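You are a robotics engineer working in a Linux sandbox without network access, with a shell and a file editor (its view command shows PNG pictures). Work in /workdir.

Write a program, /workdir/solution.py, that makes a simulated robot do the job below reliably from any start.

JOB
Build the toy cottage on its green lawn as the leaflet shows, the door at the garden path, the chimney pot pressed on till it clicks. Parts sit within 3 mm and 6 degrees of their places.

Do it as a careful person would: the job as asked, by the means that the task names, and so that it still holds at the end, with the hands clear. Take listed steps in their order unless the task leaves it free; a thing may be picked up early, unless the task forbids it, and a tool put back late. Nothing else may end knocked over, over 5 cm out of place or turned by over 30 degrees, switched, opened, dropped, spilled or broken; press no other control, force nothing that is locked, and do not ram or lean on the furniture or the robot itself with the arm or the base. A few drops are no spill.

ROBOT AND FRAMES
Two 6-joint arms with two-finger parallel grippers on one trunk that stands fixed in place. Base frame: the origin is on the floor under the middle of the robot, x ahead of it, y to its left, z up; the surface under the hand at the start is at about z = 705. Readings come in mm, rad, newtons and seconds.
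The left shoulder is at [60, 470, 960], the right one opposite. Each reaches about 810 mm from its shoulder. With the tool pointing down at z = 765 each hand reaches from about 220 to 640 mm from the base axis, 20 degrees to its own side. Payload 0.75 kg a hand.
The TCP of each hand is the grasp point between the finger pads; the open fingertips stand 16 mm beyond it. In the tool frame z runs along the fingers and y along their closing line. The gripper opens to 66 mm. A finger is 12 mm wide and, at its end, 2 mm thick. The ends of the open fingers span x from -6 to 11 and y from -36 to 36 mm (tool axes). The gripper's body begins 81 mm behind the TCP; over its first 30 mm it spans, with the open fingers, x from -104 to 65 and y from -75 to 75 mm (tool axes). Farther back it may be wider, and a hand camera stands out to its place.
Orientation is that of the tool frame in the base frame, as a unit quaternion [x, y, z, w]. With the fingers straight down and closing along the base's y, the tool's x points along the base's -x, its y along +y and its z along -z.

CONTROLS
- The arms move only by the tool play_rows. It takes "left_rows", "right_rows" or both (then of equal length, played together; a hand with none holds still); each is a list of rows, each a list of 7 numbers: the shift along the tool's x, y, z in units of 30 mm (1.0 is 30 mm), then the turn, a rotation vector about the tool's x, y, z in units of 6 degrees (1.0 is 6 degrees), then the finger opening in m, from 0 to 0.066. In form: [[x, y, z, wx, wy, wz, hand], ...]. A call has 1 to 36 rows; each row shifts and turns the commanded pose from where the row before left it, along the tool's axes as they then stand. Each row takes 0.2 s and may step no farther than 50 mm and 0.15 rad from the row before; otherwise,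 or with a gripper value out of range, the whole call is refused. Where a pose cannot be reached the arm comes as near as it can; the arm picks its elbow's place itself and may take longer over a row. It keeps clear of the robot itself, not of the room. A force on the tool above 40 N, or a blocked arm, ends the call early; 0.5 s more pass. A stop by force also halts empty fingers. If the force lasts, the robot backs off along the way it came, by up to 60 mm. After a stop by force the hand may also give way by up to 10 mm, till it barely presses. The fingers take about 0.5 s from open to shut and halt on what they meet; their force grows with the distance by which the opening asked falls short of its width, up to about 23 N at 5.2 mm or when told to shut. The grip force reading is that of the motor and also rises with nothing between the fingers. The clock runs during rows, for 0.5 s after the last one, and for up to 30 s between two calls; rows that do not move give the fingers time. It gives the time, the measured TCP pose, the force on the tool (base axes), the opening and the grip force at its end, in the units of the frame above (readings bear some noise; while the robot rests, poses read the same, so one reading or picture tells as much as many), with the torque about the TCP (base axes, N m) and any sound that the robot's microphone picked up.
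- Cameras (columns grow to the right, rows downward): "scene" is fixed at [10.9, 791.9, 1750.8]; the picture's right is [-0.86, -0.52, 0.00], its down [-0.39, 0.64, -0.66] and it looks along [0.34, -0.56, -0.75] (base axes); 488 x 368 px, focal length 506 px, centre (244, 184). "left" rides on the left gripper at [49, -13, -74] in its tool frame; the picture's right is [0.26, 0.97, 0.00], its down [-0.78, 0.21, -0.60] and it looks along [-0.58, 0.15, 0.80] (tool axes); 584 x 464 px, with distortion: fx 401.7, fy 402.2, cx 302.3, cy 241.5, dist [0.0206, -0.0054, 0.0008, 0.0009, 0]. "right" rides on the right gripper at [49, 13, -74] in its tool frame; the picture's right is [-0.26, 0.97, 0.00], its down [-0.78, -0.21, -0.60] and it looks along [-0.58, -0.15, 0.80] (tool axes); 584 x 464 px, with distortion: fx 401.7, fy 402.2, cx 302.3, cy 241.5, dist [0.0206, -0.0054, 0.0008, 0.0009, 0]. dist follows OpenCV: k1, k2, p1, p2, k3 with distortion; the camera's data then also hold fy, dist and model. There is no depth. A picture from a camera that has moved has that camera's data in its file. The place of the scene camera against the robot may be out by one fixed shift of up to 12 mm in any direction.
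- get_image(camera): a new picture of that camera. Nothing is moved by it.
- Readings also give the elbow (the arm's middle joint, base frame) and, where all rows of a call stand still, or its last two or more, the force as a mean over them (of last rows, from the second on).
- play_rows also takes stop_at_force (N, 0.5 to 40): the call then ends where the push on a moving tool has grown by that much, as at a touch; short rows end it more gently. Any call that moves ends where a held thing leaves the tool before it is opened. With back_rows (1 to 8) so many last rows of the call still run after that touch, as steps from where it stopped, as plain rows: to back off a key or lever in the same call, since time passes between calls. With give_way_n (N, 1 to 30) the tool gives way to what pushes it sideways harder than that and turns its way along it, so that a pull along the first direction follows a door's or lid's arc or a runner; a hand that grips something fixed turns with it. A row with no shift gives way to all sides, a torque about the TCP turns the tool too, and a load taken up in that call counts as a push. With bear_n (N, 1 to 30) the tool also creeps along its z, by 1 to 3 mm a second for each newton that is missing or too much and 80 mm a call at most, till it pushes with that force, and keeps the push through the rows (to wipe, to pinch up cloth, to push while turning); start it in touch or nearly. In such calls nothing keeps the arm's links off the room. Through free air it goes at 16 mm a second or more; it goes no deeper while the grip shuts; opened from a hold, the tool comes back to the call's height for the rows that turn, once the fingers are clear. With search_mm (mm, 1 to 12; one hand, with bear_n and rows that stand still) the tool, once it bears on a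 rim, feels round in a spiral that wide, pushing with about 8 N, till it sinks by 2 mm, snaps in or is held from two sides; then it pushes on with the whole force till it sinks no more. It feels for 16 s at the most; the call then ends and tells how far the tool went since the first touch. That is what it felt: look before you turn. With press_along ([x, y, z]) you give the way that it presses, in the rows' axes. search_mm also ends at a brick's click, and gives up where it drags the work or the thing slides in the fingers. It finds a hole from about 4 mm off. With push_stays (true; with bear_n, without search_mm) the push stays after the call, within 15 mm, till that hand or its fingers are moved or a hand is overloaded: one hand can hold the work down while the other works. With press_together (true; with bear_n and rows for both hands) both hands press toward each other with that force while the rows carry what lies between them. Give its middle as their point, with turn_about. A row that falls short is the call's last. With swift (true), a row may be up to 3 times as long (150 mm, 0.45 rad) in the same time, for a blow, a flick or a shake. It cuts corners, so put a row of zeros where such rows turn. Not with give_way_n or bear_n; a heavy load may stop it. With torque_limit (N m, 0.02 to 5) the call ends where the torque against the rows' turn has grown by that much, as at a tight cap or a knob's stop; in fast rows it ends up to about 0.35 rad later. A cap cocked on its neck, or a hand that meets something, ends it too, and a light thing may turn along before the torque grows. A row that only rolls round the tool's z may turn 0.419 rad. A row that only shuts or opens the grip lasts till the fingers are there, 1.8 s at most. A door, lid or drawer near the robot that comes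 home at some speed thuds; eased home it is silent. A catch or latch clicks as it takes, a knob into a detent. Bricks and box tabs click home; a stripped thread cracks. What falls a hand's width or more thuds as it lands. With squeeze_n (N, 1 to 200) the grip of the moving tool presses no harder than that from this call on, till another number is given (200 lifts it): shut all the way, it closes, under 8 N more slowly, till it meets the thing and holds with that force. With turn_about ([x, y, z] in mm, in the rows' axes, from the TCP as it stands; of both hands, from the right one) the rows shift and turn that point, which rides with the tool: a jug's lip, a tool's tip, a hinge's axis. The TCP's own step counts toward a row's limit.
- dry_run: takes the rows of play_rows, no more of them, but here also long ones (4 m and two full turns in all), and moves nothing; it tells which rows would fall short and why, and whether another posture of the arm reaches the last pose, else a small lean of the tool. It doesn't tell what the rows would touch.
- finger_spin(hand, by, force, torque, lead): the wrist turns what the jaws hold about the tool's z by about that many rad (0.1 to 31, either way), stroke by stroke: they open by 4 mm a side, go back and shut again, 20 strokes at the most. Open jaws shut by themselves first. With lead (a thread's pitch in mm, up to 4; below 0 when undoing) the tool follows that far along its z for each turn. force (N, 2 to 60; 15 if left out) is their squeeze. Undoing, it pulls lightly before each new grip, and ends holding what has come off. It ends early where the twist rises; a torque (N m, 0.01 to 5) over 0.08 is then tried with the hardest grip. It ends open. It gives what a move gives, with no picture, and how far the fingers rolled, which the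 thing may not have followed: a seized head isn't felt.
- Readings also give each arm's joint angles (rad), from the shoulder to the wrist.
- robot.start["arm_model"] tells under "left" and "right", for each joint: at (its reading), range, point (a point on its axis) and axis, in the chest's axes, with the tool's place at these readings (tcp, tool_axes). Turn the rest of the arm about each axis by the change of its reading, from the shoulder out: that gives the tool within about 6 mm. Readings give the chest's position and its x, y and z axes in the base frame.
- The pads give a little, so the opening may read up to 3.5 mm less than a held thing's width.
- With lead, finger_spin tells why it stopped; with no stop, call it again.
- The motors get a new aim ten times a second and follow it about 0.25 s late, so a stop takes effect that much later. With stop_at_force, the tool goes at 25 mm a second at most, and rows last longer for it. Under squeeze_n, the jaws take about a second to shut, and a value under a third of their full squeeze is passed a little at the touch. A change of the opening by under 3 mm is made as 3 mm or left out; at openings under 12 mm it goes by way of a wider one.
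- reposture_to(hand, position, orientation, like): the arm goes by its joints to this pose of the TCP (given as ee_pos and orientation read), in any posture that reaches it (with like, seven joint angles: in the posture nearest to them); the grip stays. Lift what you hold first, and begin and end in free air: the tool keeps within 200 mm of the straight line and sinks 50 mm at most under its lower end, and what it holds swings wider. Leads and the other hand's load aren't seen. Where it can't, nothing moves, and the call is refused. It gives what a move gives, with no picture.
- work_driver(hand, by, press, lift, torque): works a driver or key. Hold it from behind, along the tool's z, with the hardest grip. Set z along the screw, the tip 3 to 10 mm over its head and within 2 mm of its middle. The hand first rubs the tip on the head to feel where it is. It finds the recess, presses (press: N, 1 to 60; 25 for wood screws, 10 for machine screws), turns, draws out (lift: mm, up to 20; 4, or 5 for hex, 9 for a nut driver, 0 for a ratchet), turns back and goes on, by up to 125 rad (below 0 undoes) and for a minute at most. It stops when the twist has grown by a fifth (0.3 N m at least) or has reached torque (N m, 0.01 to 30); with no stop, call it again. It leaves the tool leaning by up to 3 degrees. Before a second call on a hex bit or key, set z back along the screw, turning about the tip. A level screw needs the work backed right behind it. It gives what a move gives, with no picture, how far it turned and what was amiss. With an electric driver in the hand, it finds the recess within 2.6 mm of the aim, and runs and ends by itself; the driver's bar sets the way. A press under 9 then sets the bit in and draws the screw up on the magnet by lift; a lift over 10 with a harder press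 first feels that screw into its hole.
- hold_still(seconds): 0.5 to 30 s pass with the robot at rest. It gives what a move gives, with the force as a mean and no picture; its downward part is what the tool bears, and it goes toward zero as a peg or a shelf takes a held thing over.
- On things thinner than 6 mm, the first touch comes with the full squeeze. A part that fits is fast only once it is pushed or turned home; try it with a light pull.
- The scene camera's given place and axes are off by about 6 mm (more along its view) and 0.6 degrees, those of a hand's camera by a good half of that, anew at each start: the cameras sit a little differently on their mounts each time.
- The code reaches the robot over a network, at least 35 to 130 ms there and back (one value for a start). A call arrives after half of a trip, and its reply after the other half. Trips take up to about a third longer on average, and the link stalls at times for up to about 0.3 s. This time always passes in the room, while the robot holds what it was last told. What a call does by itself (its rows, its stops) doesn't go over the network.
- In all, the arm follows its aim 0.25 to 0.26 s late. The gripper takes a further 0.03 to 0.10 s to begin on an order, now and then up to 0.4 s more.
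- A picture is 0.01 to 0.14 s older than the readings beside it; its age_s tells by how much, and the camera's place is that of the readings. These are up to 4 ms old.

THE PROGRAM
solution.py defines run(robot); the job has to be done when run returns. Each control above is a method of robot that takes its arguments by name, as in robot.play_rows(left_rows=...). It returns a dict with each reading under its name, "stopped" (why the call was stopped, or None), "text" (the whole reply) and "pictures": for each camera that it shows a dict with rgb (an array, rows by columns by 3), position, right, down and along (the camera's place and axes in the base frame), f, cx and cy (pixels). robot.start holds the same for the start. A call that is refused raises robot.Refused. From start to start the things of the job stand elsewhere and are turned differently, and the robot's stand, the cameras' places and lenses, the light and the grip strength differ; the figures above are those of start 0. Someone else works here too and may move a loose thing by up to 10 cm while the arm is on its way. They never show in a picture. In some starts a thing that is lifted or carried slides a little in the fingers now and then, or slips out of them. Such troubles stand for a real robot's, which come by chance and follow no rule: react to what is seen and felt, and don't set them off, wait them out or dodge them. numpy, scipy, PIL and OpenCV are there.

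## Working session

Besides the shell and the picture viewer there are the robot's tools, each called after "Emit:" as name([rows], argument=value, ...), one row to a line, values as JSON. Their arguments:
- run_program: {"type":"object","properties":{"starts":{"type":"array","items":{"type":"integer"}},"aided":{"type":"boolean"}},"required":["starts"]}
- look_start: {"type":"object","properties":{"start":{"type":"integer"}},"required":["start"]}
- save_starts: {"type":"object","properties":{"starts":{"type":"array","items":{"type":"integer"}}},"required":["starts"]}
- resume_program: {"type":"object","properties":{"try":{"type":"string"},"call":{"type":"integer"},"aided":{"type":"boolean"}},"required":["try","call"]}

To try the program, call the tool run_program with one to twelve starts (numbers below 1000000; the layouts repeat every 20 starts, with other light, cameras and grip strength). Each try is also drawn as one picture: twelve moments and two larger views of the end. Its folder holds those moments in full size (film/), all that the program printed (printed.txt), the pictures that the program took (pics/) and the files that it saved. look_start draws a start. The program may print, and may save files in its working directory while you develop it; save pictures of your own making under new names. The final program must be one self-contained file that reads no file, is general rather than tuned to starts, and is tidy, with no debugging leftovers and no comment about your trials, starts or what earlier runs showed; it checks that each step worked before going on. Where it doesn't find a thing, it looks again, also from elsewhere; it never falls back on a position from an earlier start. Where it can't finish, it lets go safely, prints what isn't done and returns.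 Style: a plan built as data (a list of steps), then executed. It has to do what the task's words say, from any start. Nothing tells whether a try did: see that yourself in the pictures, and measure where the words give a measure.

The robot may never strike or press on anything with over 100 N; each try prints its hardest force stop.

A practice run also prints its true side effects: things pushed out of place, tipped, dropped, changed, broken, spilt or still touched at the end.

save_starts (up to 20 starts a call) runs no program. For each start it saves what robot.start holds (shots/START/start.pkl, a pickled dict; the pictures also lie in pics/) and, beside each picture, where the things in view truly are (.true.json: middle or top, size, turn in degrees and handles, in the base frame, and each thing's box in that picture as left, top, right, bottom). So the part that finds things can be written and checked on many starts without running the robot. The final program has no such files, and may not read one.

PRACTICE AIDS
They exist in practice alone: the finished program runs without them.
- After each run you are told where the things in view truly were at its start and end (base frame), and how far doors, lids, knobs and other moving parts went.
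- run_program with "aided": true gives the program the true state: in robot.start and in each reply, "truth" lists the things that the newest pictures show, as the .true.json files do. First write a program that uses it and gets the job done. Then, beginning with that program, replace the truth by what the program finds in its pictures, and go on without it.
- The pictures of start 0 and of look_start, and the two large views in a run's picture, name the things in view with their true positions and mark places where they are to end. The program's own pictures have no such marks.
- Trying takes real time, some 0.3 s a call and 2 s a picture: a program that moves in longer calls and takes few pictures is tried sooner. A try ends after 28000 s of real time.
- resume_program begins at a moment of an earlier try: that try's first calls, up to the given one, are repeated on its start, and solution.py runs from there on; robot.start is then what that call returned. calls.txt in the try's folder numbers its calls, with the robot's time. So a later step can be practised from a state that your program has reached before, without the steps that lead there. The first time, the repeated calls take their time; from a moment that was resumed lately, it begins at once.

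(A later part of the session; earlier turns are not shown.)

Emit:
run_program(starts=[7000,7001,7002,7003,7004,7005,7006,7007,7008,7009])

```text
start 7000: the program ran to its end; ended at 554 s after 538 calls; force stops 0; side effects: none; picture: runs/060_start7000/film.png
truly, at the start (base frame, mm): cottage lawn middle [441.0, -9.0, 716.0], turned -101.0 degrees; grooved corner post middle [355.0, 195.0, 760.0], turned -91.0 degrees; grooved corner post middle [407.0, 194.0, 760.0], turned -91.0 degrees; grooved corner post middle [459.0, 193.0, 760.0], turned -91.0 degrees; grooved corner post middle [511.0, 192.0, 760.0], turned -91.0 degrees; cottage blue window panel middle [463.0, 333.0, 748.0], turned -91.0 degrees; cottage short side panel middle [355.0, 335.0, 748.0], turned -91.0 degrees; cottage short side panel middle [517.0, 332.0, 748.0], turned -91.0 degrees; cottage yellow door panel middle [409.0, 334.0, 748.0], turned -91.0 degrees; cottage roof middle [459.0, -287.0, 752.0], turned -74.0 degrees; chimney pot middle [421.0, -431.0, 720.0], turned -79.0 degrees; wooden play tray middle [435.0, 289.0, 716.0], turned -91.0 degrees; wooden play tray middle [440.0, -313.0, 712.0], turned -88.0 degrees; left birch drawer middle [431.0, -6.0, 591.0], slid to 0.0 (shut 0.0, open 304.0); leaflet middle [729.0, 148.0, 838.0], turned -90.0 degrees
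truly, at the end (base frame, mm): cottage lawn middle [441.0, -9.0, 716.0], turned -101.0 degrees; grooved corner post middle [392.0, -56.0, 760.0], turned -11.0 degrees; grooved corner post middle [413.0, 52.0, 761.0], turned -101.0 degrees; cottage yellow door panel middle [402.0, -1.0, 764.0], turned -101.0 degrees; cottage roof middle [441.0, -9.0, 843.0], turned -101.0 degrees; chimney pot middle [441.0, -9.0, 888.0], turned -113.0 degrees; wooden play tray middle [440.0, -313.0, 712.0], turned -88.0 degrees; wooden play tray middle [435.0, 289.0, 716.0], turned -91.0 degrees; green hexagon block middle [658.0, -449.0, 724.0], turned -39.0 degrees; blue cylinder block middle [658.0, -343.0, 724.0], turned -73.0 degrees; middle birch drawer middle [431.0, -428.0, 591.0], slid to 0.0 (shut 0.0, open 304.0); yellow triangle block middle [685.0, -393.0, 724.0], turned -56.0 degrees; glockenspiel mallet middle [562.0, -620.0, 713.0], turned -90.0 degrees; blue stacking ring middle [635.0, -220.0, 714.0], turned -90.0 degrees; top grey drawer middle [424.0, 436.0, 567.0], slid to 0.0 (shut 0.0, open 296.0)
truly, parts that move: left birch drawer slides from 0 (shut) to 304 (open) mm: 0 at the start, 0 to 0 on the way, 0 at the end; top grey drawer slides from 0 (shut) to 296 (open) mm: 0 at the start, 0 to 0 on the way, 0 at the end; middle birch drawer slides from 0 (shut) to 304 (open) mm: 0 at the start, 0 to 0 on the way, 0 at the end
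post: the post has not gone in
The cottage is built.

start 7001: the program ran to its end; ended at 461 s after 457 calls; force stops 0; side effects: none; picture: runs/060_start7001/film.png
truly, at the start (base frame, mm): cottage lawn middle [355.0, 84.0, 716.0], turned -83.0 degrees; grooved corner post middle [253.0, 271.0, 760.0], turned -93.0 degrees; grooved corner post middle [305.0, 268.0, 760.0], turned -93.0 degrees; grooved corner post middle [357.0, 266.0, 760.0], turned -93.0 degrees; grooved corner post middle [409.0, 263.0, 760.0], turned -93.0 degrees; cottage blue window panel middle [365.0, 406.0, 748.0], turned -93.0 degrees; cottage short side panel middle [257.0, 411.0, 748.0], turned -93.0 degrees; cottage short side panel middle [419.0, 403.0, 748.0], turned -93.0 degrees; cottage yellow door panel middle [311.0, 408.0, 748.0], turned -93.0 degrees; cottage roof middle [305.0, -269.0, 752.0], turned 138.0 degrees; chimney pot middle [347.0, -426.0, 714.0], turned 89.0 degrees; wooden play tray middle [336.0, 362.0, 716.0], turned -93.0 degrees; wooden play tray middle [314.0, -242.0, 712.0], turned -88.0 degrees; leaflet middle [655.0, 186.0, 838.0], turned -87.0 degrees; blue stacking ring middle [535.0, -170.0, 714.0], turned -90.0 degrees; green stacking ring middle [615.0, -115.0, 714.0], turned -90.0 degrees
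truly, at the end (base frame, mm): cottage lawn middle [355.0, 84.0, 716.0], turned -83.0 degrees; cottage roof middle [355.0, 83.0, 843.0], turned 97.0 degrees; chimney pot middle [355.0, 83.0, 888.0], turned -125.0 degrees; wooden play tray middle [335.0, 362.0, 716.0], turned -93.0 degrees; wooden play tray middle [314.0, -242.0, 712.0], turned -88.0 degrees; green hexagon block middle [558.0, -399.0, 724.0], turned -39.0 degrees; blue cylinder block middle [558.0, -293.0, 724.0], turned -73.0 degrees; yellow triangle block middle [585.0, -343.0, 724.0], turned -56.0 degrees; glockenspiel mallet middle [462.0, -570.0, 713.0], turned -90.0 degrees; toy glockenspiel middle [550.0, -570.0, 718.0], turned -90.0 degrees; red cube block middle [580.0, -240.0, 721.0], turned -90.0 degrees; blue stacking ring middle [535.0, -170.0, 714.0], turned -90.0 degrees; shape sorter lid middle [713.0, -315.0, 794.0], turned to -0.0 degrees (shut 0.0, open 115.0); leaflet middle [655.0, 186.0, 838.0], turned -87.0 degrees
truly, parts that move: shape sorter lid turns from 0 (shut) to 115 (open) degrees: -0 at the start, -0 to -0 on the way, -0 at the end
The cottage is built.

start 7002: the program ran to its end; ended at 492 s after 480 calls; force stops 0; side effects: none; picture: runs/060_start7002/film.png
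truly, at the start (base frame, mm): cottage lawn middle [418.0, 55.0, 716.0], turned -87.0 degrees; grooved corner post middle [306.0, 228.0, 760.0], turned -90.0 degrees; grooved corner post middle [358.0, 228.0, 760.0], turned -90.0 degrees; grooved corner post middle [410.0, 228.0, 760.0], turned -90.0 degrees; grooved corner post middle [462.0, 228.0, 760.0], turned -90.0 degrees; cottage blue window panel middle [411.0, 368.0, 748.0], turned -90.0 degrees; cottage short side panel middle [303.0, 368.0, 748.0], turned -90.0 degrees; cottage short side panel middle [465.0, 368.0, 748.0], turned -90.0 degrees; cottage yellow door panel middle [357.0, 368.0, 748.0], turned -90.0 degrees; cottage roof middle [419.0, -165.0, 752.0], turned -176.0 degrees; chimney pot middle [372.0, -451.0, 714.0], turned 171.0 degrees; wooden play tray middle [384.0, 323.0, 716.0], turned -90.0 degrees; wooden play tray middle [379.0, -239.0, 712.0], turned -87.0 degrees; leaflet middle [649.0, 187.0, 838.0], turned -95.0 degrees; blue stacking ring middle [585.0, -170.0, 714.0], turned -90.0 degrees; left birch drawer middle [381.0, 44.0, 591.0], slid to 0.0 (shut 0.0, open 304.0)
truly, at the end (base frame, mm): cottage lawn middle [418.0, 55.0, 716.0], turned -87.0 degrees; cottage roof middle [417.0, 55.0, 843.0], turned -87.0 degrees; chimney pot middle [417.0, 55.0, 888.0], turned -81.0 degrees; wooden play tray middle [383.0, 323.0, 716.0], turned -90.0 degrees; wooden play tray middle [379.0, -239.0, 712.0], turned -87.0 degrees; green hexagon block middle [608.0, -399.0, 724.0], turned -39.0 degrees; glockenspiel mallet middle [512.0, -570.0, 713.0], turned -90.0 degrees; blue cylinder block middle [608.0, -293.0, 724.0], turned -73.0 degrees; yellow triangle block middle [635.0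, -343.0, 724.0], turned -56.0 degrees; middle birch drawer middle [381.0, -378.0, 591.0], slid to 0.0 (shut 0.0, open 304.0); toy glockenspiel middle [600.0, -570.0, 718.0], turned -90.0 degrees; red cube block middle [630.0, -240.0, 721.0], turned -90.0 degrees; leaflet middle [649.0, 187.0, 838.0], turned -95.0 degrees; blue stacking ring middle [585.0, -170.0, 714.0], turned -90.0 degrees
truly, parts that move: left birch drawer slides from 0 (shut) to 304 (open) mm: 0 at the start, 0 to 0 on the way, 0 at the end; top grey drawer slides from 0 (shut) to 296 (open) mm: 0 at the start, 0 to 0 on the way, 0 at the end; middle birch drawer slides from 0 (shut) to 304 (open) mm: 0 at the start, 0 to 0 on the way, 0 at the end
The cottage is built.

start 7003: the program ran to its end; ended at 470 s after 469 calls; force stops 0; side effects: none; picture: runs/060_start7003/film.png
truly, at the start (base frame, mm): cottage lawn middle [401.0, 100.0, 716.0], turned -112.0 degrees; grooved corner post middle [351.0, 310.0, 760.0], turned -93.0 degrees; grooved corner post middle [403.0, 307.0, 760.0], turned -93.0 degrees; grooved corner post middle [455.0, 305.0, 760.0], turned -93.0 degrees; grooved corner post middle [507.0, 302.0, 760.0], turned -93.0 degrees; cottage blue window panel middle [463.0, 444.0, 748.0], turned -93.0 degrees; cottage short side panel middle [355.0, 450.0, 748.0], turned -93.0 degrees; cottage short side panel middle [516.0, 442.0, 748.0], turned -93.0 degrees; cottage yellow door panel middle [409.0, 447.0, 748.0], turned -93.0 degrees; cottage roof middle [463.0, -226.0, 752.0], turned -109.0 degrees; chimney pot middle [331.0, -260.0, 720.0], turned -129.0 degrees; wooden play tray middle [433.0, 401.0, 716.0], turned -93.0 degrees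; wooden play tray middle [423.0, -208.0, 712.0], turned -92.0 degrees; left birch drawer middle [431.0, 94.0, 591.0], slid to 0.0 (shut 0.0, open 304.0); blue stacking ring middle [635.0, -120.0, 714.0], turned -90.0 degrees
truly, at the end (base frame, mm): cottage lawn middle [401.0, 100.0, 716.0], turned -112.0 degrees; cottage roof middle [400.0, 100.0, 843.0], turned 68.0 degrees; chimney pot middle [400.0, 100.0, 888.0], turned -112.0 degrees; wooden play tray middle [433.0, 401.0, 716.0], turned -93.0 degrees; wooden play tray middle [423.0, -208.0, 712.0], turned -92.0 degrees; glockenspiel mallet middle [562.0, -520.0, 713.0], turned -90.0 degrees; green hexagon block middle [658.0, -349.0, 724.0], turned -39.0 degrees; middle birch drawer middle [431.0, -328.0, 591.0], slid to 0.0 (shut 0.0, open 304.0); leaflet middle [689.0, 240.0, 838.0], turned -90.0 degrees; toy glockenspiel middle [650.0, -520.0, 718.0], turned -90.0 degrees
truly, parts that move: left birch drawer slides from 0 (shut) to 304 (open) mm: 0 at the start, 0 to 0 on the way, 0 at the end; top grey drawer slides from 0 (shut) to 296 (open) mm: 0 at the start, 0 to 0 on the way, 0 at the end; middle birch drawer slides from 0 (shut) to 304 (open) mm: 0 at the start, 0 to 0 on the way, 0 at the end
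The cottage is built.

start 7004: the program ran to its end; ended at 556 s after 503 calls; force stops 0; side effects: none; picture: runs/060_start7004/film.png
truly, at the start (base frame, mm): cottage lawn middle [346.0, -18.0, 716.0], turned 109.0 degrees; grooved corner post middle [297.0, 200.0, 760.0], turned -95.0 degrees; grooved corner post middle [349.0, 196.0, 760.0], turned -95.0 degrees; grooved corner post middle [401.0, 192.0, 760.0], turned -95.0 degrees; grooved corner post middle [452.0, 188.0, 760.0], turned -95.0 degrees; cottage blue window panel middle [413.0, 331.0, 748.0], turned -95.0 degrees; cottage short side panel middle [305.0, 340.0, 748.0], turned -95.0 degrees; cottage short side panel middle [467.0, 327.0, 748.0], turned -95.0 degrees; cottage yellow door panel middle [359.0, 336.0, 748.0], turned -95.0 degrees; cottage roof middle [415.0, -283.0, 752.0], turned -79.0 degrees; chimney pot middle [298.0, -302.0, 720.0], turned -56.0 degrees; wooden play tray middle [382.0, 289.0, 716.0], turned -95.0 degrees; leaflet middle [693.0, 143.0, 838.0], turned -86.0 degrees; wooden play tray middle [394.0, -307.0, 712.0], turned -93.0 degrees; left birch drawer middle [381.0, -6.0, 591.0], slid to 0.0 (shut 0.0, open 304.0); top grey drawer middle [374.0, 436.0, 567.0], slid to 0.0 (shut 0.0, open 296.0)
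truly, at the end (base frame, mm): cottage lawn middle [346.0, -18.0, 716.0], turned 109.0 degrees; cottage roof middle [346.0, -18.0, 843.0], turned -70.0 degrees; chimney pot middle [346.0, -18.0, 888.0], turned -51.0 degrees; wooden play tray middle [394.0, -307.0, 712.0], turned -93.0 degrees; wooden play tray middle [382.0, 289.0, 716.0], turned -95.0 degrees; green hexagon block middle [608.0, -449.0, 724.0], turned -39.0 degrees; blue cylinder block middle [608.0, -343.0, 724.0], turned -73.0 degrees; yellow triangle block middle [635.0, -393.0, 724.0], turned -56.0 degrees; red cube block middle [630.0, -290.0, 721.0], turned -90.0 degrees; blue stacking ring middle [585.0, -220.0, 714.0], turned -90.0 degrees; glockenspiel mallet middle [512.0, -620.0, 713.0], turned -90.0 degrees; toy glockenspiel middle [600.0, -620.0, 718.0], turned -90.0 degrees; top grey drawer middle [374.0, 436.0, 567.0], slid to 0.0 (shut 0.0, open 296.0)
truly, parts that move: left birch drawer slides from 0 (shut) to 304 (open) mm: 0 at the start, 0 to 0 on the way, 0 at the end; top grey drawer slides from 0 (shut) to 296 (open) mm: 0 at the start, 0 to 0 on the way, 0 at the end
The cottage is built.

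start 7005: the program ran to its end; ended at 496 s after 487 calls; force stops 0; side effects: none; picture: runs/060_start7005/film.png
truly, at the start (base frame, mm): cottage lawn middle [352.0, 27.0, 716.0], turned 75.0 degrees; grooved corner post middle [251.0, 263.0, 760.0], turned -94.0 degrees; grooved corner post middle [302.0, 259.0, 760.0], turned -94.0 degrees; grooved corner post middle [354.0, 256.0, 760.0], turned -94.0 degrees; grooved corner post middle [406.0, 253.0, 760.0], turned -94.0 degrees; cottage blue window panel middle [365.0, 396.0, 748.0], turned -94.0 degrees; cottage short side panel middle [257.0, 403.0, 748.0], turned -94.0 degrees; cottage short side panel middle [418.0, 392.0, 748.0], turned -94.0 degrees; cottage yellow door panel middle [311.0, 399.0, 748.0], turned -94.0 degrees; cottage roof middle [396.0, -246.0, 752.0], turned 89.0 degrees; chimney pot middle [248.0, -243.0, 720.0], turned 165.0 degrees; wooden play tray middle [335.0, 353.0, 716.0], turned -94.0 degrees; wooden play tray middle [343.0, -258.0, 712.0], turned -91.0 degrees; blue stacking ring middle [535.0, -170.0, 714.0], turned -90.0 degrees; green stacking ring middle [615.0, -115.0, 714.0], turned -90.0 degrees; leaflet middle [654.0, 187.0, 838.0], turned -100.0 degrees
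truly, at the end (base frame, mm): cottage lawn middle [352.0, 27.0, 716.0], turned 75.0 degrees; grooved corner post middle [300.0, -17.0, 761.0], turned -104.0 degrees; grooved corner post middle [328.0, 90.0, 761.0], turned -104.0 degrees; cottage blue window panel middle [314.0, 36.0, 764.0], turned -104.0 degrees; cottage roof middle [353.0, 26.0, 843.0], turned 76.0 degrees; chimney pot middle [353.0, 26.0, 888.0], turned -140.0 degrees; wooden play tray middle [335.0, 353.0, 716.0], turned -94.0 degrees; wooden play tray middle [343.0, -258.0, 712.0], turned -91.0 degrees; green hexagon block middle [558.0, -399.0, 724.0], turned -39.0 degrees; blue cylinder block middle [558.0, -293.0, 724.0], turned -73.0 degrees; yellow triangle block middle [585.0, -343.0, 724.0], turned -56.0 degrees; glockenspiel mallet middle [462.0, -570.0, 713.0], turned -90.0 degrees; toy glockenspiel middle [550.0, -570.0, 718.0], turned -90.0 degrees; red cube block middle [580.0, -240.0, 721.0], turned -90.0 degrees; blue stacking ring middle [535.0, -170.0, 714.0], turned -90.0 degrees; leaflet middle [654.0, 187.0, 838.0], turned -100.0 degrees
The cottage is built.

start 7006: the program ran to its end; ended at 588 s after 584 calls; force stops 0; side effects: none; picture: runs/060_start7006/film.png
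truly, at the start (base frame, mm): cottage lawn middle [421.0, 34.0, 716.0], turned -32.0 degrees; grooved corner post middle [307.0, 276.0, 760.0], turned -94.0 degrees; grooved corner post middle [359.0, 273.0, 760.0], turned -94.0 degrees; grooved corner post middle [410.0, 269.0, 760.0], turned -94.0 degrees; grooved corner post middle [462.0, 266.0, 760.0], turned -94.0 degrees; cottage blue window panel middle [421.0, 409.0, 748.0], turned -94.0 degrees; cottage short side panel middle [313.0, 416.0, 748.0], turned -94.0 degrees; cottage short side panel middle [475.0, 405.0, 748.0], turned -94.0 degrees; cottage yellow door panel middle [367.0, 412.0, 748.0], turned -94.0 degrees; cottage roof middle [375.0, -228.0, 752.0], turned -153.0 degrees; chimney pot middle [325.0, -387.0, 720.0], turned 51.0 degrees; wooden play tray middle [391.0, 366.0, 716.0], turned -94.0 degrees; leaflet middle [675.0, 182.0, 838.0], turned -85.0 degrees; wooden play tray middle [364.0, -270.0, 712.0], turned -89.0 degrees; top grey drawer middle [374.0, 486.0, 567.0], slid to 0.0 (shut 0.0, open 296.0)
truly, at the end (base frame, mm): cottage lawn middle [421.0, 34.0, 716.0], turned -32.0 degrees; cottage roof middle [420.0, 32.0, 843.0], turned -33.0 degrees; chimney pot middle [420.0, 33.0, 888.0], turned -114.0 degrees; wooden play tray middle [391.0, 366.0, 716.0], turned -94.0 degrees; wooden play tray middle [365.0, -270.0, 712.0], turned -89.0 degrees; green hexagon block middle [608.0, -399.0, 724.0], turned -39.0 degrees; glockenspiel mallet middle [512.0, -570.0, 713.0], turned -90.0 degrees; blue cylinder block middle [608.0, -293.0, 724.0], turned -73.0 degrees; yellow triangle block middle [635.0, -343.0, 724.0], turned -56.0 degrees; middle birch drawer middle [381.0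, -378.0, 591.0], slid to 0.0 (shut 0.0, open 304.0); toy glockenspiel middle [600.0, -570.0, 718.0], turned -90.0 degrees; red cube block middle [630.0, -240.0, 721.0], turned -90.0 degrees; blue stacking ring middle [585.0, -170.0, 714.0], turned -90.0 degrees
truly, parts that move: top grey drawer slides from 0 (shut) to 296 (open) mm: 0 at the start, 0 to 0 on the way, 0 at the end; left birch drawer slides from 0 (shut) to 304 (open) mm: 0 at the start, 0 to 0 on the way, 0 at the end; middle birch drawer slides from 0 (shut) to 304 (open) mm: 0 at the start, 0 to 0 on the way, 0 at the end
post: the post stands on the rim of its socket
yellow panel: the yellow panel has missed a groove
roof: the right arm was stopped: stopped in row 9 (right hand): the held thing left the tool; the commanded pose is now the measured one
The cottage is built.

start 7007: the program ran to its end; ended at 522 s after 500 calls; force stops 0; side effects: none; picture: runs/060_start7007/film.png
truly, at the start (base frame, mm): cottage lawn middle [441.0, 143.0, 716.0], turned 77.0 degrees; grooved corner post middle [341.0, 379.0, 760.0], turned -100.0 degrees; grooved corner post middle [392.0, 370.0, 760.0], turned -100.0 degrees; grooved corner post middle [443.0, 360.0, 760.0], turned -100.0 degrees; grooved corner post middle [494.0, 351.0, 760.0], turned -100.0 degrees; cottage blue window panel middle [469.0, 498.0, 748.0], turned -100.0 degrees; cottage short side panel middle [363.0, 517.0, 748.0], turned -100.0 degrees; cottage short side panel middle [522.0, 488.0, 748.0], turned -100.0 degrees; cottage yellow door panel middle [416.0, 507.0, 748.0], turned -100.0 degrees; cottage roof middle [418.0, -139.0, 752.0], turned -63.0 degrees; chimney pot middle [444.0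, -340.0, 715.0], turned -23.0 degrees; wooden play tray middle [435.0, 458.0, 716.0], turned -100.0 degrees; wooden play tray middle [435.0, -150.0, 712.0], turned -90.0 degrees; blue stacking ring middle [635.0, -70.0, 714.0], turned -90.0 degrees; left birch drawer middle [431.0, 144.0, 591.0], slid to 0.0 (shut 0.0, open 304.0); top grey drawer middle [424.0, 586.0, 567.0], slid to 0.0 (shut 0.0, open 296.0)
truly, at the end (base frame, mm): cottage lawn middle [441.0, 143.0, 716.0], turned 77.0 degrees; grooved corner post middle [390.0, 99.0, 760.0], turned -103.0 degrees; grooved corner post middle [414.0, 206.0, 761.0], turned -103.0 degrees; cottage blue window panel middle [402.0, 152.0, 765.0], turned -103.0 degrees; cottage roof middle [443.0, 142.0, 851.0], turned -107.0 degrees; chimney pot middle [443.0, 142.0, 896.0], turned -96.0 degrees; wooden play tray middle [433.0, 459.0, 716.0], turned -101.0 degrees; glockenspiel mallet middle [562.0, -470.0, 713.0], turned -90.0 degrees; wooden play tray middle [435.0, -150.0, 712.0], turned -90.0 degrees; toy glockenspiel middle [650.0, -470.0, 718.0], turned -90.0 degrees; green hexagon block middle [658.0, -299.0, 724.0], turned -39.0 degrees; middle birch drawer middle [431.0, -278.0, 591.0], slid to 0.0 (shut 0.0, open 304.0)
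truly, parts that move: left birch drawer slides from 0 (shut) to 304 (open) mm: 0 at the start, 0 to 0 on the way, 0 at the end; top grey drawer slides from 0 (shut) to 296 (open) mm: 0 at the start, 0 to 0 on the way, 0 at the end; middle birch drawer slides from 0 (shut) to 304 (open) mm: 0 at the start, 0 to 0 on the way, 0 at the end
The cottage is built.

start 7008: the program ran to its end; ended at 497 s after 488 calls; force stops 0; side effects: none; picture: runs/060_start7008/film.png
truly, at the start (base frame, mm): cottage lawn middle [484.0, 81.0, 716.0], turned -7.0 degrees; grooved corner post middle [407.0, 285.0, 760.0], turned -90.0 degrees; grooved corner post middle [459.0, 285.0, 760.0], turned -90.0 degrees; grooved corner post middle [511.0, 285.0, 760.0], turned -90.0 degrees; grooved corner post middle [563.0, 285.0, 760.0], turned -90.0 degrees; cottage blue window panel middle [512.0, 425.0, 748.0], turned -90.0 degrees; cottage short side panel middle [404.0, 425.0, 748.0], turned -90.0 degrees; cottage short side panel middle [566.0, 425.0, 748.0], turned -90.0 degrees; cottage yellow door panel middle [458.0, 425.0, 748.0], turned -90.0 degrees; cottage roof middle [488.0, -182.0, 752.0], turned -71.0 degrees; chimney pot middle [393.0, -326.0, 720.0], turned 128.0 degrees; wooden play tray middle [485.0, 380.0, 716.0], turned -90.0 degrees; wooden play tray middle [470.0, -208.0, 712.0], turned -85.0 degrees
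truly, at the end (base frame, mm): cottage lawn middle [484.0, 81.0, 716.0], turned -7.0 degrees; cottage roof middle [484.0, 80.0, 843.0], turned -7.0 degrees; chimney pot middle [484.0, 80.0, 888.0], turned -134.0 degrees; wooden play tray middle [484.0, 380.0, 716.0], turned -90.0 degrees; wooden play tray middle [470.0, -208.0, 712.0], turned -85.0 degrees; glockenspiel mallet middle [612.0, -520.0, 713.0], turned -90.0 degrees
truly, parts that move: left birch drawer slides from 0 (shut) to 304 (open) mm: 0 at the start, 0 to 0 on the way, 0 at the end; top grey drawer slides from 0 (shut) to 296 (open) mm: 0 at the start, 0 to 0 on the way, 0 at the end; middle birch drawer slides from 0 (shut) to 304 (open) mm: 0 at the start, 0 to 0 on the way, 0 at the end
The cottage is built.

start 7009: the program ran to its end; ended at 567 s after 523 calls; force stops 0; side effects: none; picture: runs/060_start7009/film.png
truly, at the start (base frame, mm): cottage lawn middle [520.0, -3.0, 716.0], turned -77.0 degrees; grooved corner post middle [417.0, 200.0, 760.0], turned -86.0 degrees; grooved corner post middle [469.0, 203.0, 760.0], turned -86.0 degrees; grooved corner post middle [521.0, 207.0, 760.0], turned -86.0 degrees; grooved corner post middle [573.0, 210.0, 760.0], turned -86.0 degrees; cottage blue window panel middle [513.0, 346.0, 748.0], turned -86.0 degrees; cottage short side panel middle [405.0, 339.0, 748.0], turned -86.0 degrees; cottage short side panel middle [566.0, 350.0, 748.0], turned -86.0 degrees; cottage yellow door panel middle [459.0, 343.0, 748.0], turned -86.0 degrees; cottage roof middle [438.0, -252.0, 752.0], turned 12.0 degrees; chimney pot middle [436.0, -489.0, 715.0], turned -118.0 degrees; wooden play tray middle [489.0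, 300.0, 716.0], turned -86.0 degrees; wooden play tray middle [473.0, -297.0, 712.0], turned -87.0 degrees; left birch drawer middle [481.0, -6.0, 591.0], slid to 0.0 (shut 0.0, open 304.0)
truly, at the end (base frame, mm): cottage lawn middle [520.0, -3.0, 716.0], turned -77.0 degrees; grooved corner post middle [571.0, -48.0, 761.0], turned 103.0 degrees; grooved corner post middle [493.0, -65.0, 761.0], turned -77.0 degrees; grooved corner post middle [468.0, 42.0, 761.0], turned -77.0 degrees; cottage yellow door panel middle [480.0, -11.0, 764.0], turned -77.0 degrees; cottage roof middle [519.0, -2.0, 843.0], turned 102.0 degrees; chimney pot middle [519.0, -2.0, 888.0], turned -81.0 degrees; wooden play tray middle [473.0, -297.0, 712.0], turned -87.0 degrees; wooden play tray middle [489.0, 300.0, 716.0], turned -86.0 degrees; middle birch drawer middle [481.0, -428.0, 591.0], slid to 0.0 (shut 0.0, open 304.0)
truly, parts that move: left birch drawer slides from 0 (shut) to 304 (open) mm: 0 at the start, 0 to 0 on the way, 0 at the end; middle birch drawer slides from 0 (shut) to 304 (open) mm: 0 at the start, 0 to 0 on the way, 0 at the end; top grey drawer slides from 0 (shut) to 296 (open) mm: 0 at the start, 0 to 0 on the way, 0 at the end
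The cottage is built.
```

```bash
cd /workdir && grep -n "=====\|SPAN\|SEATED\|entered\|TROUBLE" runs/060_start7007/trace.txt | cut -c1-170; awk '/===== set the roof on/,0' runs/060_start7007/trace.txt | cut -c1-220 | head -120
```

```text
3:===== find the rack
10:===== find the roof
21:===== find the lawn
28:===== stand post 1 in a socket
47:entered [ 0.21  0.23  9.87 -0.33 -0.42  0.14]
57:SEATED post True [ 0.06  0.12  0.16 -0.04  0.25 -0.11] [0.44 0.22 0.32 0.18 0.31 0.51]
58:===== stand post 2 in a socket
78:entered [-0.92 -0.77  8.12 -0.12  0.66  0.11]
88:SEATED post True [ 0.11 -0.08  0.41 -0.25  0.23  0.41] [0.5  0.25 0.35 0.2  0.35 0.56]
89:===== stand post 3 in a socket
108:entered [0.33 0.26 9.59 0.04 0.2  0.06]
118:SEATED post True [-0.25  0.23 -0.38 -0.01 -0.15 -0.48] [0.5  0.23 0.31 0.18 0.35 0.57]
119:===== stand post 4 in a socket
140:entered [-0.79  0.28  7.39  1.72  0.03  0.09]
150:SEATED post True [-0.12 -0.31  0.31  0.2   0.08 -0.06] [0.29 0.36 0.28 0.26 0.23 0.59]
151:===== slide in the back wall
174:entered [-0.9  -0.53 73.8   0.04 -0.04  0.54]
175:SPAN 77.0 0.4
179:entered [-0.86  0.22 47.95  0.3   0.12 -0.42]
180:SPAN 55 0.1
186:SEATED blue panel True [ 0.2   0.37  0.17 -0.05  0.15  0.03] [0.47 0.16 0.32 0.15 0.46 0.21]
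187:===== slide in one side wall
209:entered [ 0.26  0.13 72.69  0.08  0.34  0.13]
210:SPAN 77.0 0.8
214:entered [-0.86 -0.02 47.6  -0.07  0.05  0.14]
215:SPAN 55 0.6
221:SEATED white panel True [ 0.03 -0.06 -0.17 -0.22  0.    0.22] [0.49 0.28 0.31 0.25 0.51 0.31]
222:===== slide in the other side wall
244:entered [-0.62 -1.95 73.45 -0.04  0.32 -0.05]
245:SPAN 77.0 0.7
249:entered [-0.06 -1.72 48.05 -0.04  0.25 -0.01]
250:SPAN 55 0.5
256:SEATED white panel True [ 0.47 -0.99  0.21 -0.17  0.41  0.11] [0.48 0.18 0.26 0.18 0.47 0.26]
257:===== slide in the door at the path
279:entered [-0.03  0.37 73.27  0.12 -0.31 -0.07]
280:SPAN 77.0 0.7
284:entered [ 0.14 -0.03 47.08  0.19 -0.45 -0.07]
285:SPAN 55 0.9
291:SEATED yellow panel True [-0.03 -0.42  0.31  0.1  -0.02 -0.04] [0.46 0.22 0.27 0.2  0.41 0.2 ]
292:===== set the roof on
312:entered [-0.46 -0.4   1.57  0.22  0.1  -0.42]
316:SEATED roof True [-0.34 -0.43  1.13  0.12 -0.11 -0.42] [0.32 0.26 0.39 0.16 0.15 0.15]
317:===== find the chimney pot
336:===== set the pot on the chimney
358:entered [-0.72 -0.26  1.77  0.28  0.78 -0.47]
376:SEATED pot True [-0.09  0.32  1.71 -0.28  0.76 -0.01] [0.38 0.26 0.95 0.59 0.67 1.24]
377:===== press the pot on till it clicks
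378:===== check the cottage
===== set the roof on
pickup right 2.2 [-10.24   0.    65.57 164.44  -0.    73.21]
  match d149 call 382 right roof 1.00/184 finger 1.00/80 finger 1.00/84
  match d150 call 385 right roof 1.00/160 finger 1.00/80 finger 0.99/84
gripped 27.4 [-1.34 -0.32  0.72 -0.01  0.08  0.08]
  match d151 call 392 right roof 0.98/165 finger 0.99/67 finger 0.97/63
put right 0.6 [-10.78  -0.09  63.67 164.31   0.15  73.3 ]
vantage [0.29 0.58 1.31 0.66 1.19 2.82]
  match d152 call 400 right roof 0.99/165 finger 0.96/67 finger 1.00/63
  match d153 call 401 left lawn 0.99/96 post 0.86/21 post 0.94/16 post 0.91/22 yellow panel 0.58/19 white panel 1.00/9 roof 0.95/167 finger 0.95/39 finger 1.00/73
  match d154 call 403 right roof 0.99/165 finger 0.97/67 finger 1.00/63
  match d155 call 404 left lawn 1.00/96 post 0.83/18 post 1.00/12 post 0.78/17 yellow panel 0.63/19 white panel 1.00/9 roof 0.97/164 finger 0.93/27 finger 1.00/73
align 0 [2.1  1.09 0.52 0.17 0.75 0.2 ]
  match d156 call 409 right roof 0.99/165 finger 0.96/67 finger 1.00/63
  match d157 call 410 left lawn 0.99/97 post 0.88/16 post 0.91/10 post 0.86/13 yellow panel 0.53/19 white panel 1.00/9 roof 0.97/161 finger 0.85/25 finger 0.97/73
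align 1 [0.75 0.54 3.65 0.02 0.2  0.01]
ease [ 0.23 -1.17  0.48 -0.46  0.19  0.14] [ 9.9 10.1 -5.8]
ease [-0.06  0.17  1.88  0.28  0.06 -0.38] [18.4 22.5 -6.1]
  match d158 call 420 right roof 0.99/163 finger 0.99/67 finger 0.98/63
  match d159 call 421 left lawn 1.00/96 post 0.80/10 post 1.00/6 post 0.82/10 yellow panel 0.42/19 white panel 0.89/9 roof 0.96/157 finger 0.82/21 finger 1.00/73
entered [-0.46 -0.4   1.57  0.22  0.1  -0.42]
  match d160 call 424 left lawn 0.99/96 post 0.80/10 post 0.86/6 post 0.82/10 yellow panel 0.26/19 white panel 1.00/9 roof 0.95/167 finger 0.92/52 finger 1.00/73
  match d161 call 424 left lawn 0.99/96 post 0.80/10 post 0.86/6 post 0.82/10 white panel 1.00/9 roof 0.95/167 finger 0.92/52 finger 1.00/73
  match d162 call 425 right roof 0.98/150 finger 1.00/81 finger 1.00/85
SEATED roof True [-0.34 -0.43  1.13  0.12 -0.11 -0.42] [0.32 0.26 0.39 0.16 0.15 0.15]
===== find the chimney pot
  match d163 call 428 right lawn 0.75/3 finger 1.00/70 finger 0.93/73
  match d164 call 428 right pot 0.99/16 finger 1.00/70 finger 0.93/73
   spot pot 0.64 [ 442. -343.  717.] [0.18 0.98 0.05] 79 0.99/16
  match d165 call 428 right pot 0.94/16 finger 1.00/70 finger 0.93/73
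   spot pot 0.64 [ 442. -343.  718.] [-0.17 -0.98  0.05] -99 0.94/16
  match d166 call 428 right pot 0.66/17 finger 1.00/70 finger 0.93/73
   spot pot 0.59 [ 441. -346.  719.] [ 0.01 -0.   -1.  ] -178 0.66/17
  match d167 call 428 right pot 0.59/15 finger 1.00/70 finger 0.93/73
   spot pot 0.58 [ 441. -345.  720.] [-0.01  0.    1.  ] 1 0.59/15
  match d168 call 430 right finger 1.00/70 finger 1.00/73
  match d169 call 430 right pot 0.91/43 finger 1.00/70 finger 1.00/73
   spot pot 0.70 [ 440. -342.  713.] [0.2  0.98 0.05] 77 0.91/43
  match d170 call 430 right pot 0.76/43 finger 1.00/70 finger 1.00/73
   spot pot 0.70 [ 440. -342.  714.] [-0.24 -0.97  0.05] -103 0.76/43
  match d171 call 430 right pot 0.41/32 finger 1.00/70 finger 1.00/73
   spot pot 0.64 [ 438. -344.  722.] [-0.  0. -1.] 172 0.41/32
  match d172 call 430 right pot 0.29/38 finger 1.00/70 finger 1.00/73
   spot pot 0.59 [ 440. -344.  719.] [ 0. -0.  1.] 0 0.29/38
===== set the pot on the chimney
pickup right 1.2 [-11.13   0.    15.85 163.14  -0.    76.07]
  match d173 call 434 right pot 1.00/20 finger 0.63/83 finger 0.74/86
  match d174 call 436 right pot 0.89/62 finger 0.63/83 finger 0.76/86
gripped 16.9 [ 1.75  0.17  0.07  0.02 -0.01  0.12]
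  match d175 call 440 right pot 0.76/52 finger 0.69/70 finger 0.79/70
put right 0.3 [ -9.89  -0.07  16.22 162.14   0.02  77.91]
vantage [0.32 0.14 1.73 0.78 0.88 2.46]
  match d176 call 445 right roof 1.00/90 pot 0.96/53 finger 0.92/70 finger 0.96/70
  match d177 call 446 left lawn 0.95/25 roof 0.99/129 pot 0.90/24 finger 0.75/39 finger 0.99/73
  match d178 call 448 right roof 1.00/98 pot 0.96/53 finger 0.90/70 finger 0.93/70
  match d179 call 449 left lawn 0.95/25 roof 0.99/127 pot 0.96/23 finger 0.75/36 finger 0.99/73
align 0 [0.01 0.1  7.56 0.02 0.06 0.09]
  match d180 call 455 right roof 1.00/101 pot 0.93/53 finger 0.89/70 finger 0.93/70
  match d181 call 456 left lawn 0.97/25 roof 0.99/123 pot 0.96/21 finger 0.75/35 finger 0.99/73
align 1 [1.2  0.21 0.26 0.12 0.29 0.25]
  match d182 call 461 right roof 0.98/99 pot 0.97/53 finger 0.89/70 finger 0.94/70
  match d183 call 462 left lawn 0.98/25 roof 0.98/123 pot 0.96/22 finger 0.72/35 finger 0.99/73
align 2 [0.65 0.06 0.62 0.13 0.29 0.28]
ease [-0.21  0.23 -1.37  0.36  0.65 -0.36] [-1.8 -3.4  4.6]
  match d184 call 471 right roof 1.00/99 pot 0.90/53 finger 0.87/70 finger 0.91/70
  match d185 call 472 left lawn 0.97/25 roof 0.98/119 pot 0.96/21 finger 0.67/32 finger 0.99/73
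entered [-0.72 -0.26  1.77  0.28  0.78 -0.47]
ease [ 0.28 -0.16  2.01 -0.33  0.2  -0.2 ] [16.8 20.2 -3. ]
bear 0.1 [11.2 12.  -3. ] 
bear -0.1 [7.7 8.2 0.1] 
bear -0.1 [12.9 16.7  2. ] 
bear -0.2 [14.7 16.2  5.1] 
bear -0.2 [ 9.1 10.   5. ] 
bear -0.5 [0.8 1.6 7.3] 
bear -0.6 [0.  0.4 9.5] 
bear -0.6 [ 4.9  6.3 12.5] 
bear -0.7 [11.6 12.6 15.7] 
bear -0.6 [ 2.9  5.  16.6] 
bear -0.8 [ 8.1  9.7 20.3] 
  call 486 play_rows stopped None ['heard: snap']
bear -1.4 [-0.7 -1.9 21.3] snap
  match d186 call 495 left lawn 0.91/23 roof 0.34/127 pot 0.31/27 finger 0.79/42 finger 0.99/73
  match d187 call 495 left lawn 0.89/24 finger 0.79/42 finger 0.99/73
  match d188 call 496 right roof 0.56/114 pot 1.00/43 finger 0.99/83 finger 1.00/87
SEATED pot True [-0.09  0.32  1.71 -0.28  0.76 -0.01] [0.38 0.26 0.95 0.59 0.67 1.24]
===== press the pot on till it clicks
===== check the cottage
  match d189 call 499 left lawn 0.00/11 roof 1.00/183 pot 1.00/24 finger 0.97/69 finger 0.97/73
  match d190 call 499 left roof 1.00/183 pot 1.00/24 finger 0.97/69 finger 0.97/73
cpu 31.530663846
```

View /workdir/runs/060_start7007/film.png

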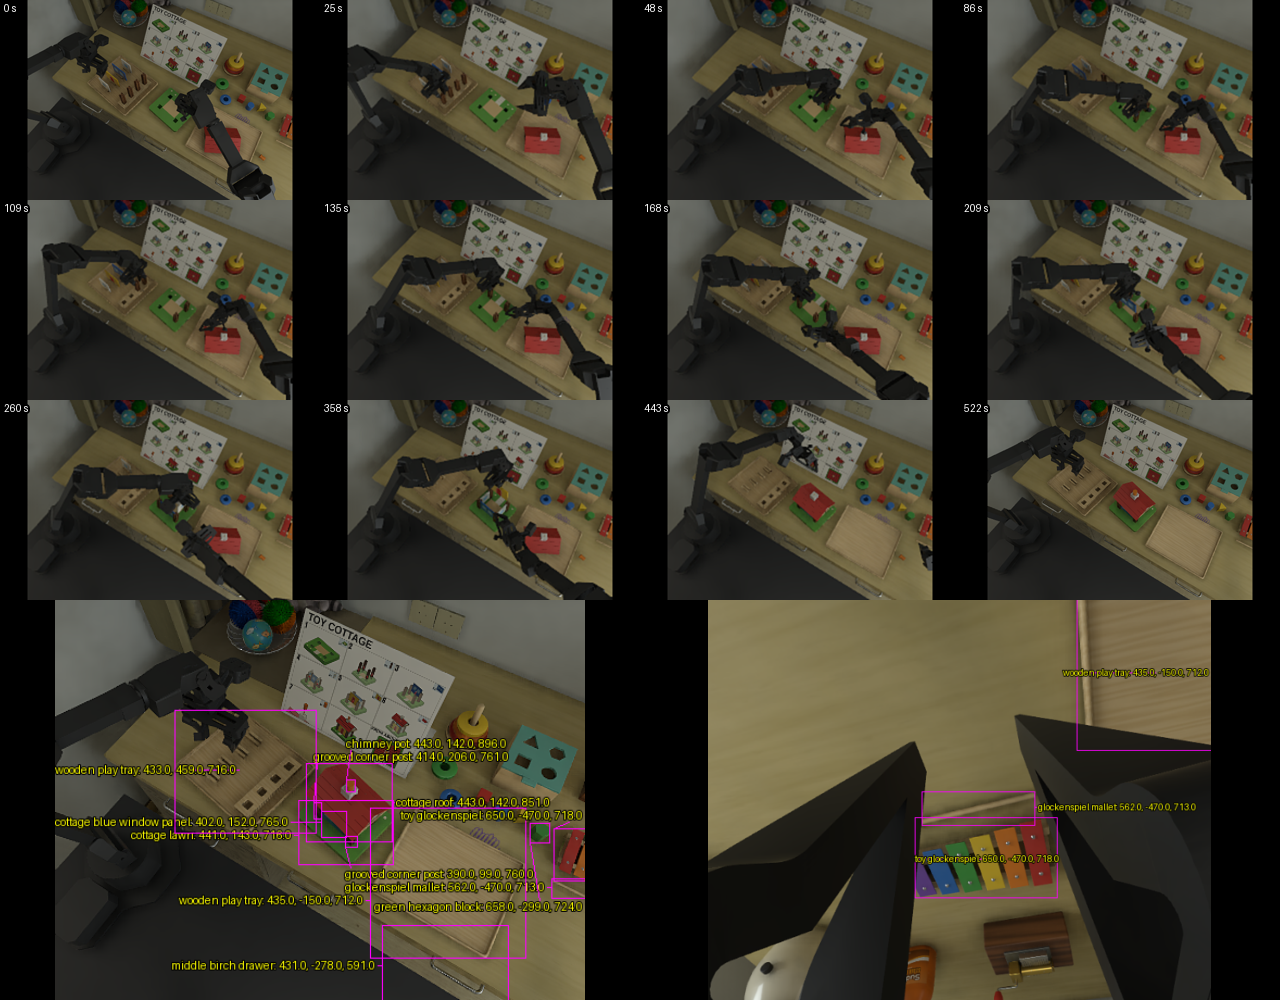

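```bash
cd /workdir && cat rw.py | head -30; python3 rw.py 060_start7007 470 500 | cut -c1-200; cat dm.py; python3 dm.py 060_start7007 3 185 186 188 189 159 160
```

```text
import sys,pickle,glob,numpy as np
d=sorted(glob.glob('runs/%s*'%sys.argv[1]))[0]; R=pickle.load(open(d+'/raw.pkl','rb')); a,b=int(sys.argv[2]),int(sys.argv[3])
for i,r in enumerate(R,1):
    if a<=i<=b:
        if r[0]=='shoot': print(i,'shoot',r[1]); continue
        c,k,rep,_=r; s=k.get('hand') or ('left' if 'left_rows' in k else 'right'); rows=k.get(s+'_rows')
        print(i,c[:9],s,len(rows) if rows else '',round(rows[-1][6]*1000) if rows else '',k.get('squeeze_n',''),'t',rep['clock'],rep[s+'_ee_pos'],'F',rep[s+'_ft_force'],'open',rep[s+'_opening'],rep[s+'_gripper_force'],rep.get('heard') or '',rep['stopped'] or '')
470 play_rows right 2 0  t 487.8 [447.3, 128.1, 903.7] F [-1.8, -3.4, 4.6] open 16.9 32.9  
471 shoot right
472 shoot left
473 play_rows right 2 0  t 489.2 [448.1, 129.0, 903.3] F [10.5, 12.0, 6.3] open 16.9 33.1  
474 play_rows right 3 0  t 490.4 [447.7, 128.5, 903.7] F [16.8, 20.2, -3.0] open 16.9 33.1  
475 play_rows right 3 0  t 491.6 [446.9, 127.7, 903.7] F [11.2, 12.0, -3.0] open 16.9 33.2  
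476 play_rows right 3 0  t 492.8 [446.5, 127.6, 903.6] F [7.7, 8.2, 0.1] open 16.9 32.6  
477 play_rows right 3 0  t 494.0 [446.5, 127.8, 903.6] F [12.9, 16.7, 2.0] open 16.9 32.8  
478 play_rows right 3 0  t 495.2 [446.6, 127.7, 903.4] F [14.7, 16.2, 5.1] open 16.9 33.0  
479 play_rows right 3 0  t 496.4 [446.5, 127.4, 903.3] F [9.1, 10.0, 5.0] open 16.9 33.4  
480 play_rows right 3 0  t 497.6 [446.7, 127.0, 903.0] F [0.8, 1.6, 7.3] open 16.9 32.5  
481 play_rows right 3 0  t 498.8 [446.6, 126.6, 902.9] F [0.0, 0.4, 9.5] open 16.9 33.1  
482 play_rows right 3 0  t 500.0 [446.4, 126.5, 902.9] F [4.9, 6.3, 12.5] open 16.9 33.0  
483 play_rows right 3 0  t 501.2 [446.4, 126.5, 902.8] F [11.6, 12.6, 15.7] open 16.9 33.1  
484 play_rows right 3 0  t 502.4 [445.9, 126.5, 902.8] F [2.9, 5.0, 16.6] open 16.9 32.7  
485 play_rows right 3 0  t 503.6 [445.8, 126.5, 902.7] F [8.1, 9.7, 20.3] open 16.9 33.2  
486 play_rows right 3 0  t 504.8 [445.9, 126.6, 902.1] F [-0.7, -1.9, 21.3] open 16.9 32.7 snap 
487 play_rows right 3 0  t 505.9 [445.3, 127.6, 905.9] F [-10.3, -12.5, -4.7] open 16.9 32.9  
488 play_rows right 3 0  t 507.1 [446.5, 128.4, 902.4] F [-15.9, -17.8, 2.5] open 16.9 33.5  
489 play_rows right 3 0  t 508.4 [448.3, 129.2, 903.9] F [11.5, 13.6, -6.5] open 16.9 33.0  
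490 play_rows right 2 0  t 509.4 [446.6, 128.5, 903.1] F [18.1, 21.8, -4.7] open 16.9 33.0  
491 play_rows right 2 0  t 510.4 [447.1, 128.0, 903.1] F [4.6, 6.4, -8.2] open 16.9 33.0  
492 play_rows right 2 0  t 511.4 [447.2, 127.7, 903.4] F [2.4, 2.0, -8.9] open 16.9 33.2  
493 play_rows right 3 28 200 t 512.8 [447.2, 127.7, 904.1] F [6.0, 7.8, -8.0] open 28.1 0.1  
494 play_rows right 7 28  t 514.8 [446.9, 126.2, 947.5] F [-1.9, -1.9, -8.1] open 28.1 0.1  
495 shoot left
496 shoot right
497 reposture right    t 517.7 [340.0, -391.6, 1010.3] F [12.0, 3.9, 2.2] open 28.1 0.0  
498 reposture left    t 519.1 [441.8, 138.7, 1013.1] F [2.7, -1.4, -5.8] open 65.9 0.0  
499 shoot left
500 reposture left    t 521.9 [343.9, 398.9, 1008.4] F [12.4, -3.9, 1.9] open 65.9 0.1  
import sys,glob,cv2
from plot import grid
d=sorted(glob.glob('runs/%s*'%sys.argv[1]))[0]; 
def idx(a):
    if '-' in a: x,y=a.split('-'); return range(int(x),int(y)+1)
    return [int(a)]
ims=[cv2.imread('%s/d%03d.jpg'%(d,i)) for a in sys.argv[3:] for i in idx(a)]; ims=[i for i in ims if i is not None]
grid(ims,int(sys.argv[2]),'v/m1.png')
```

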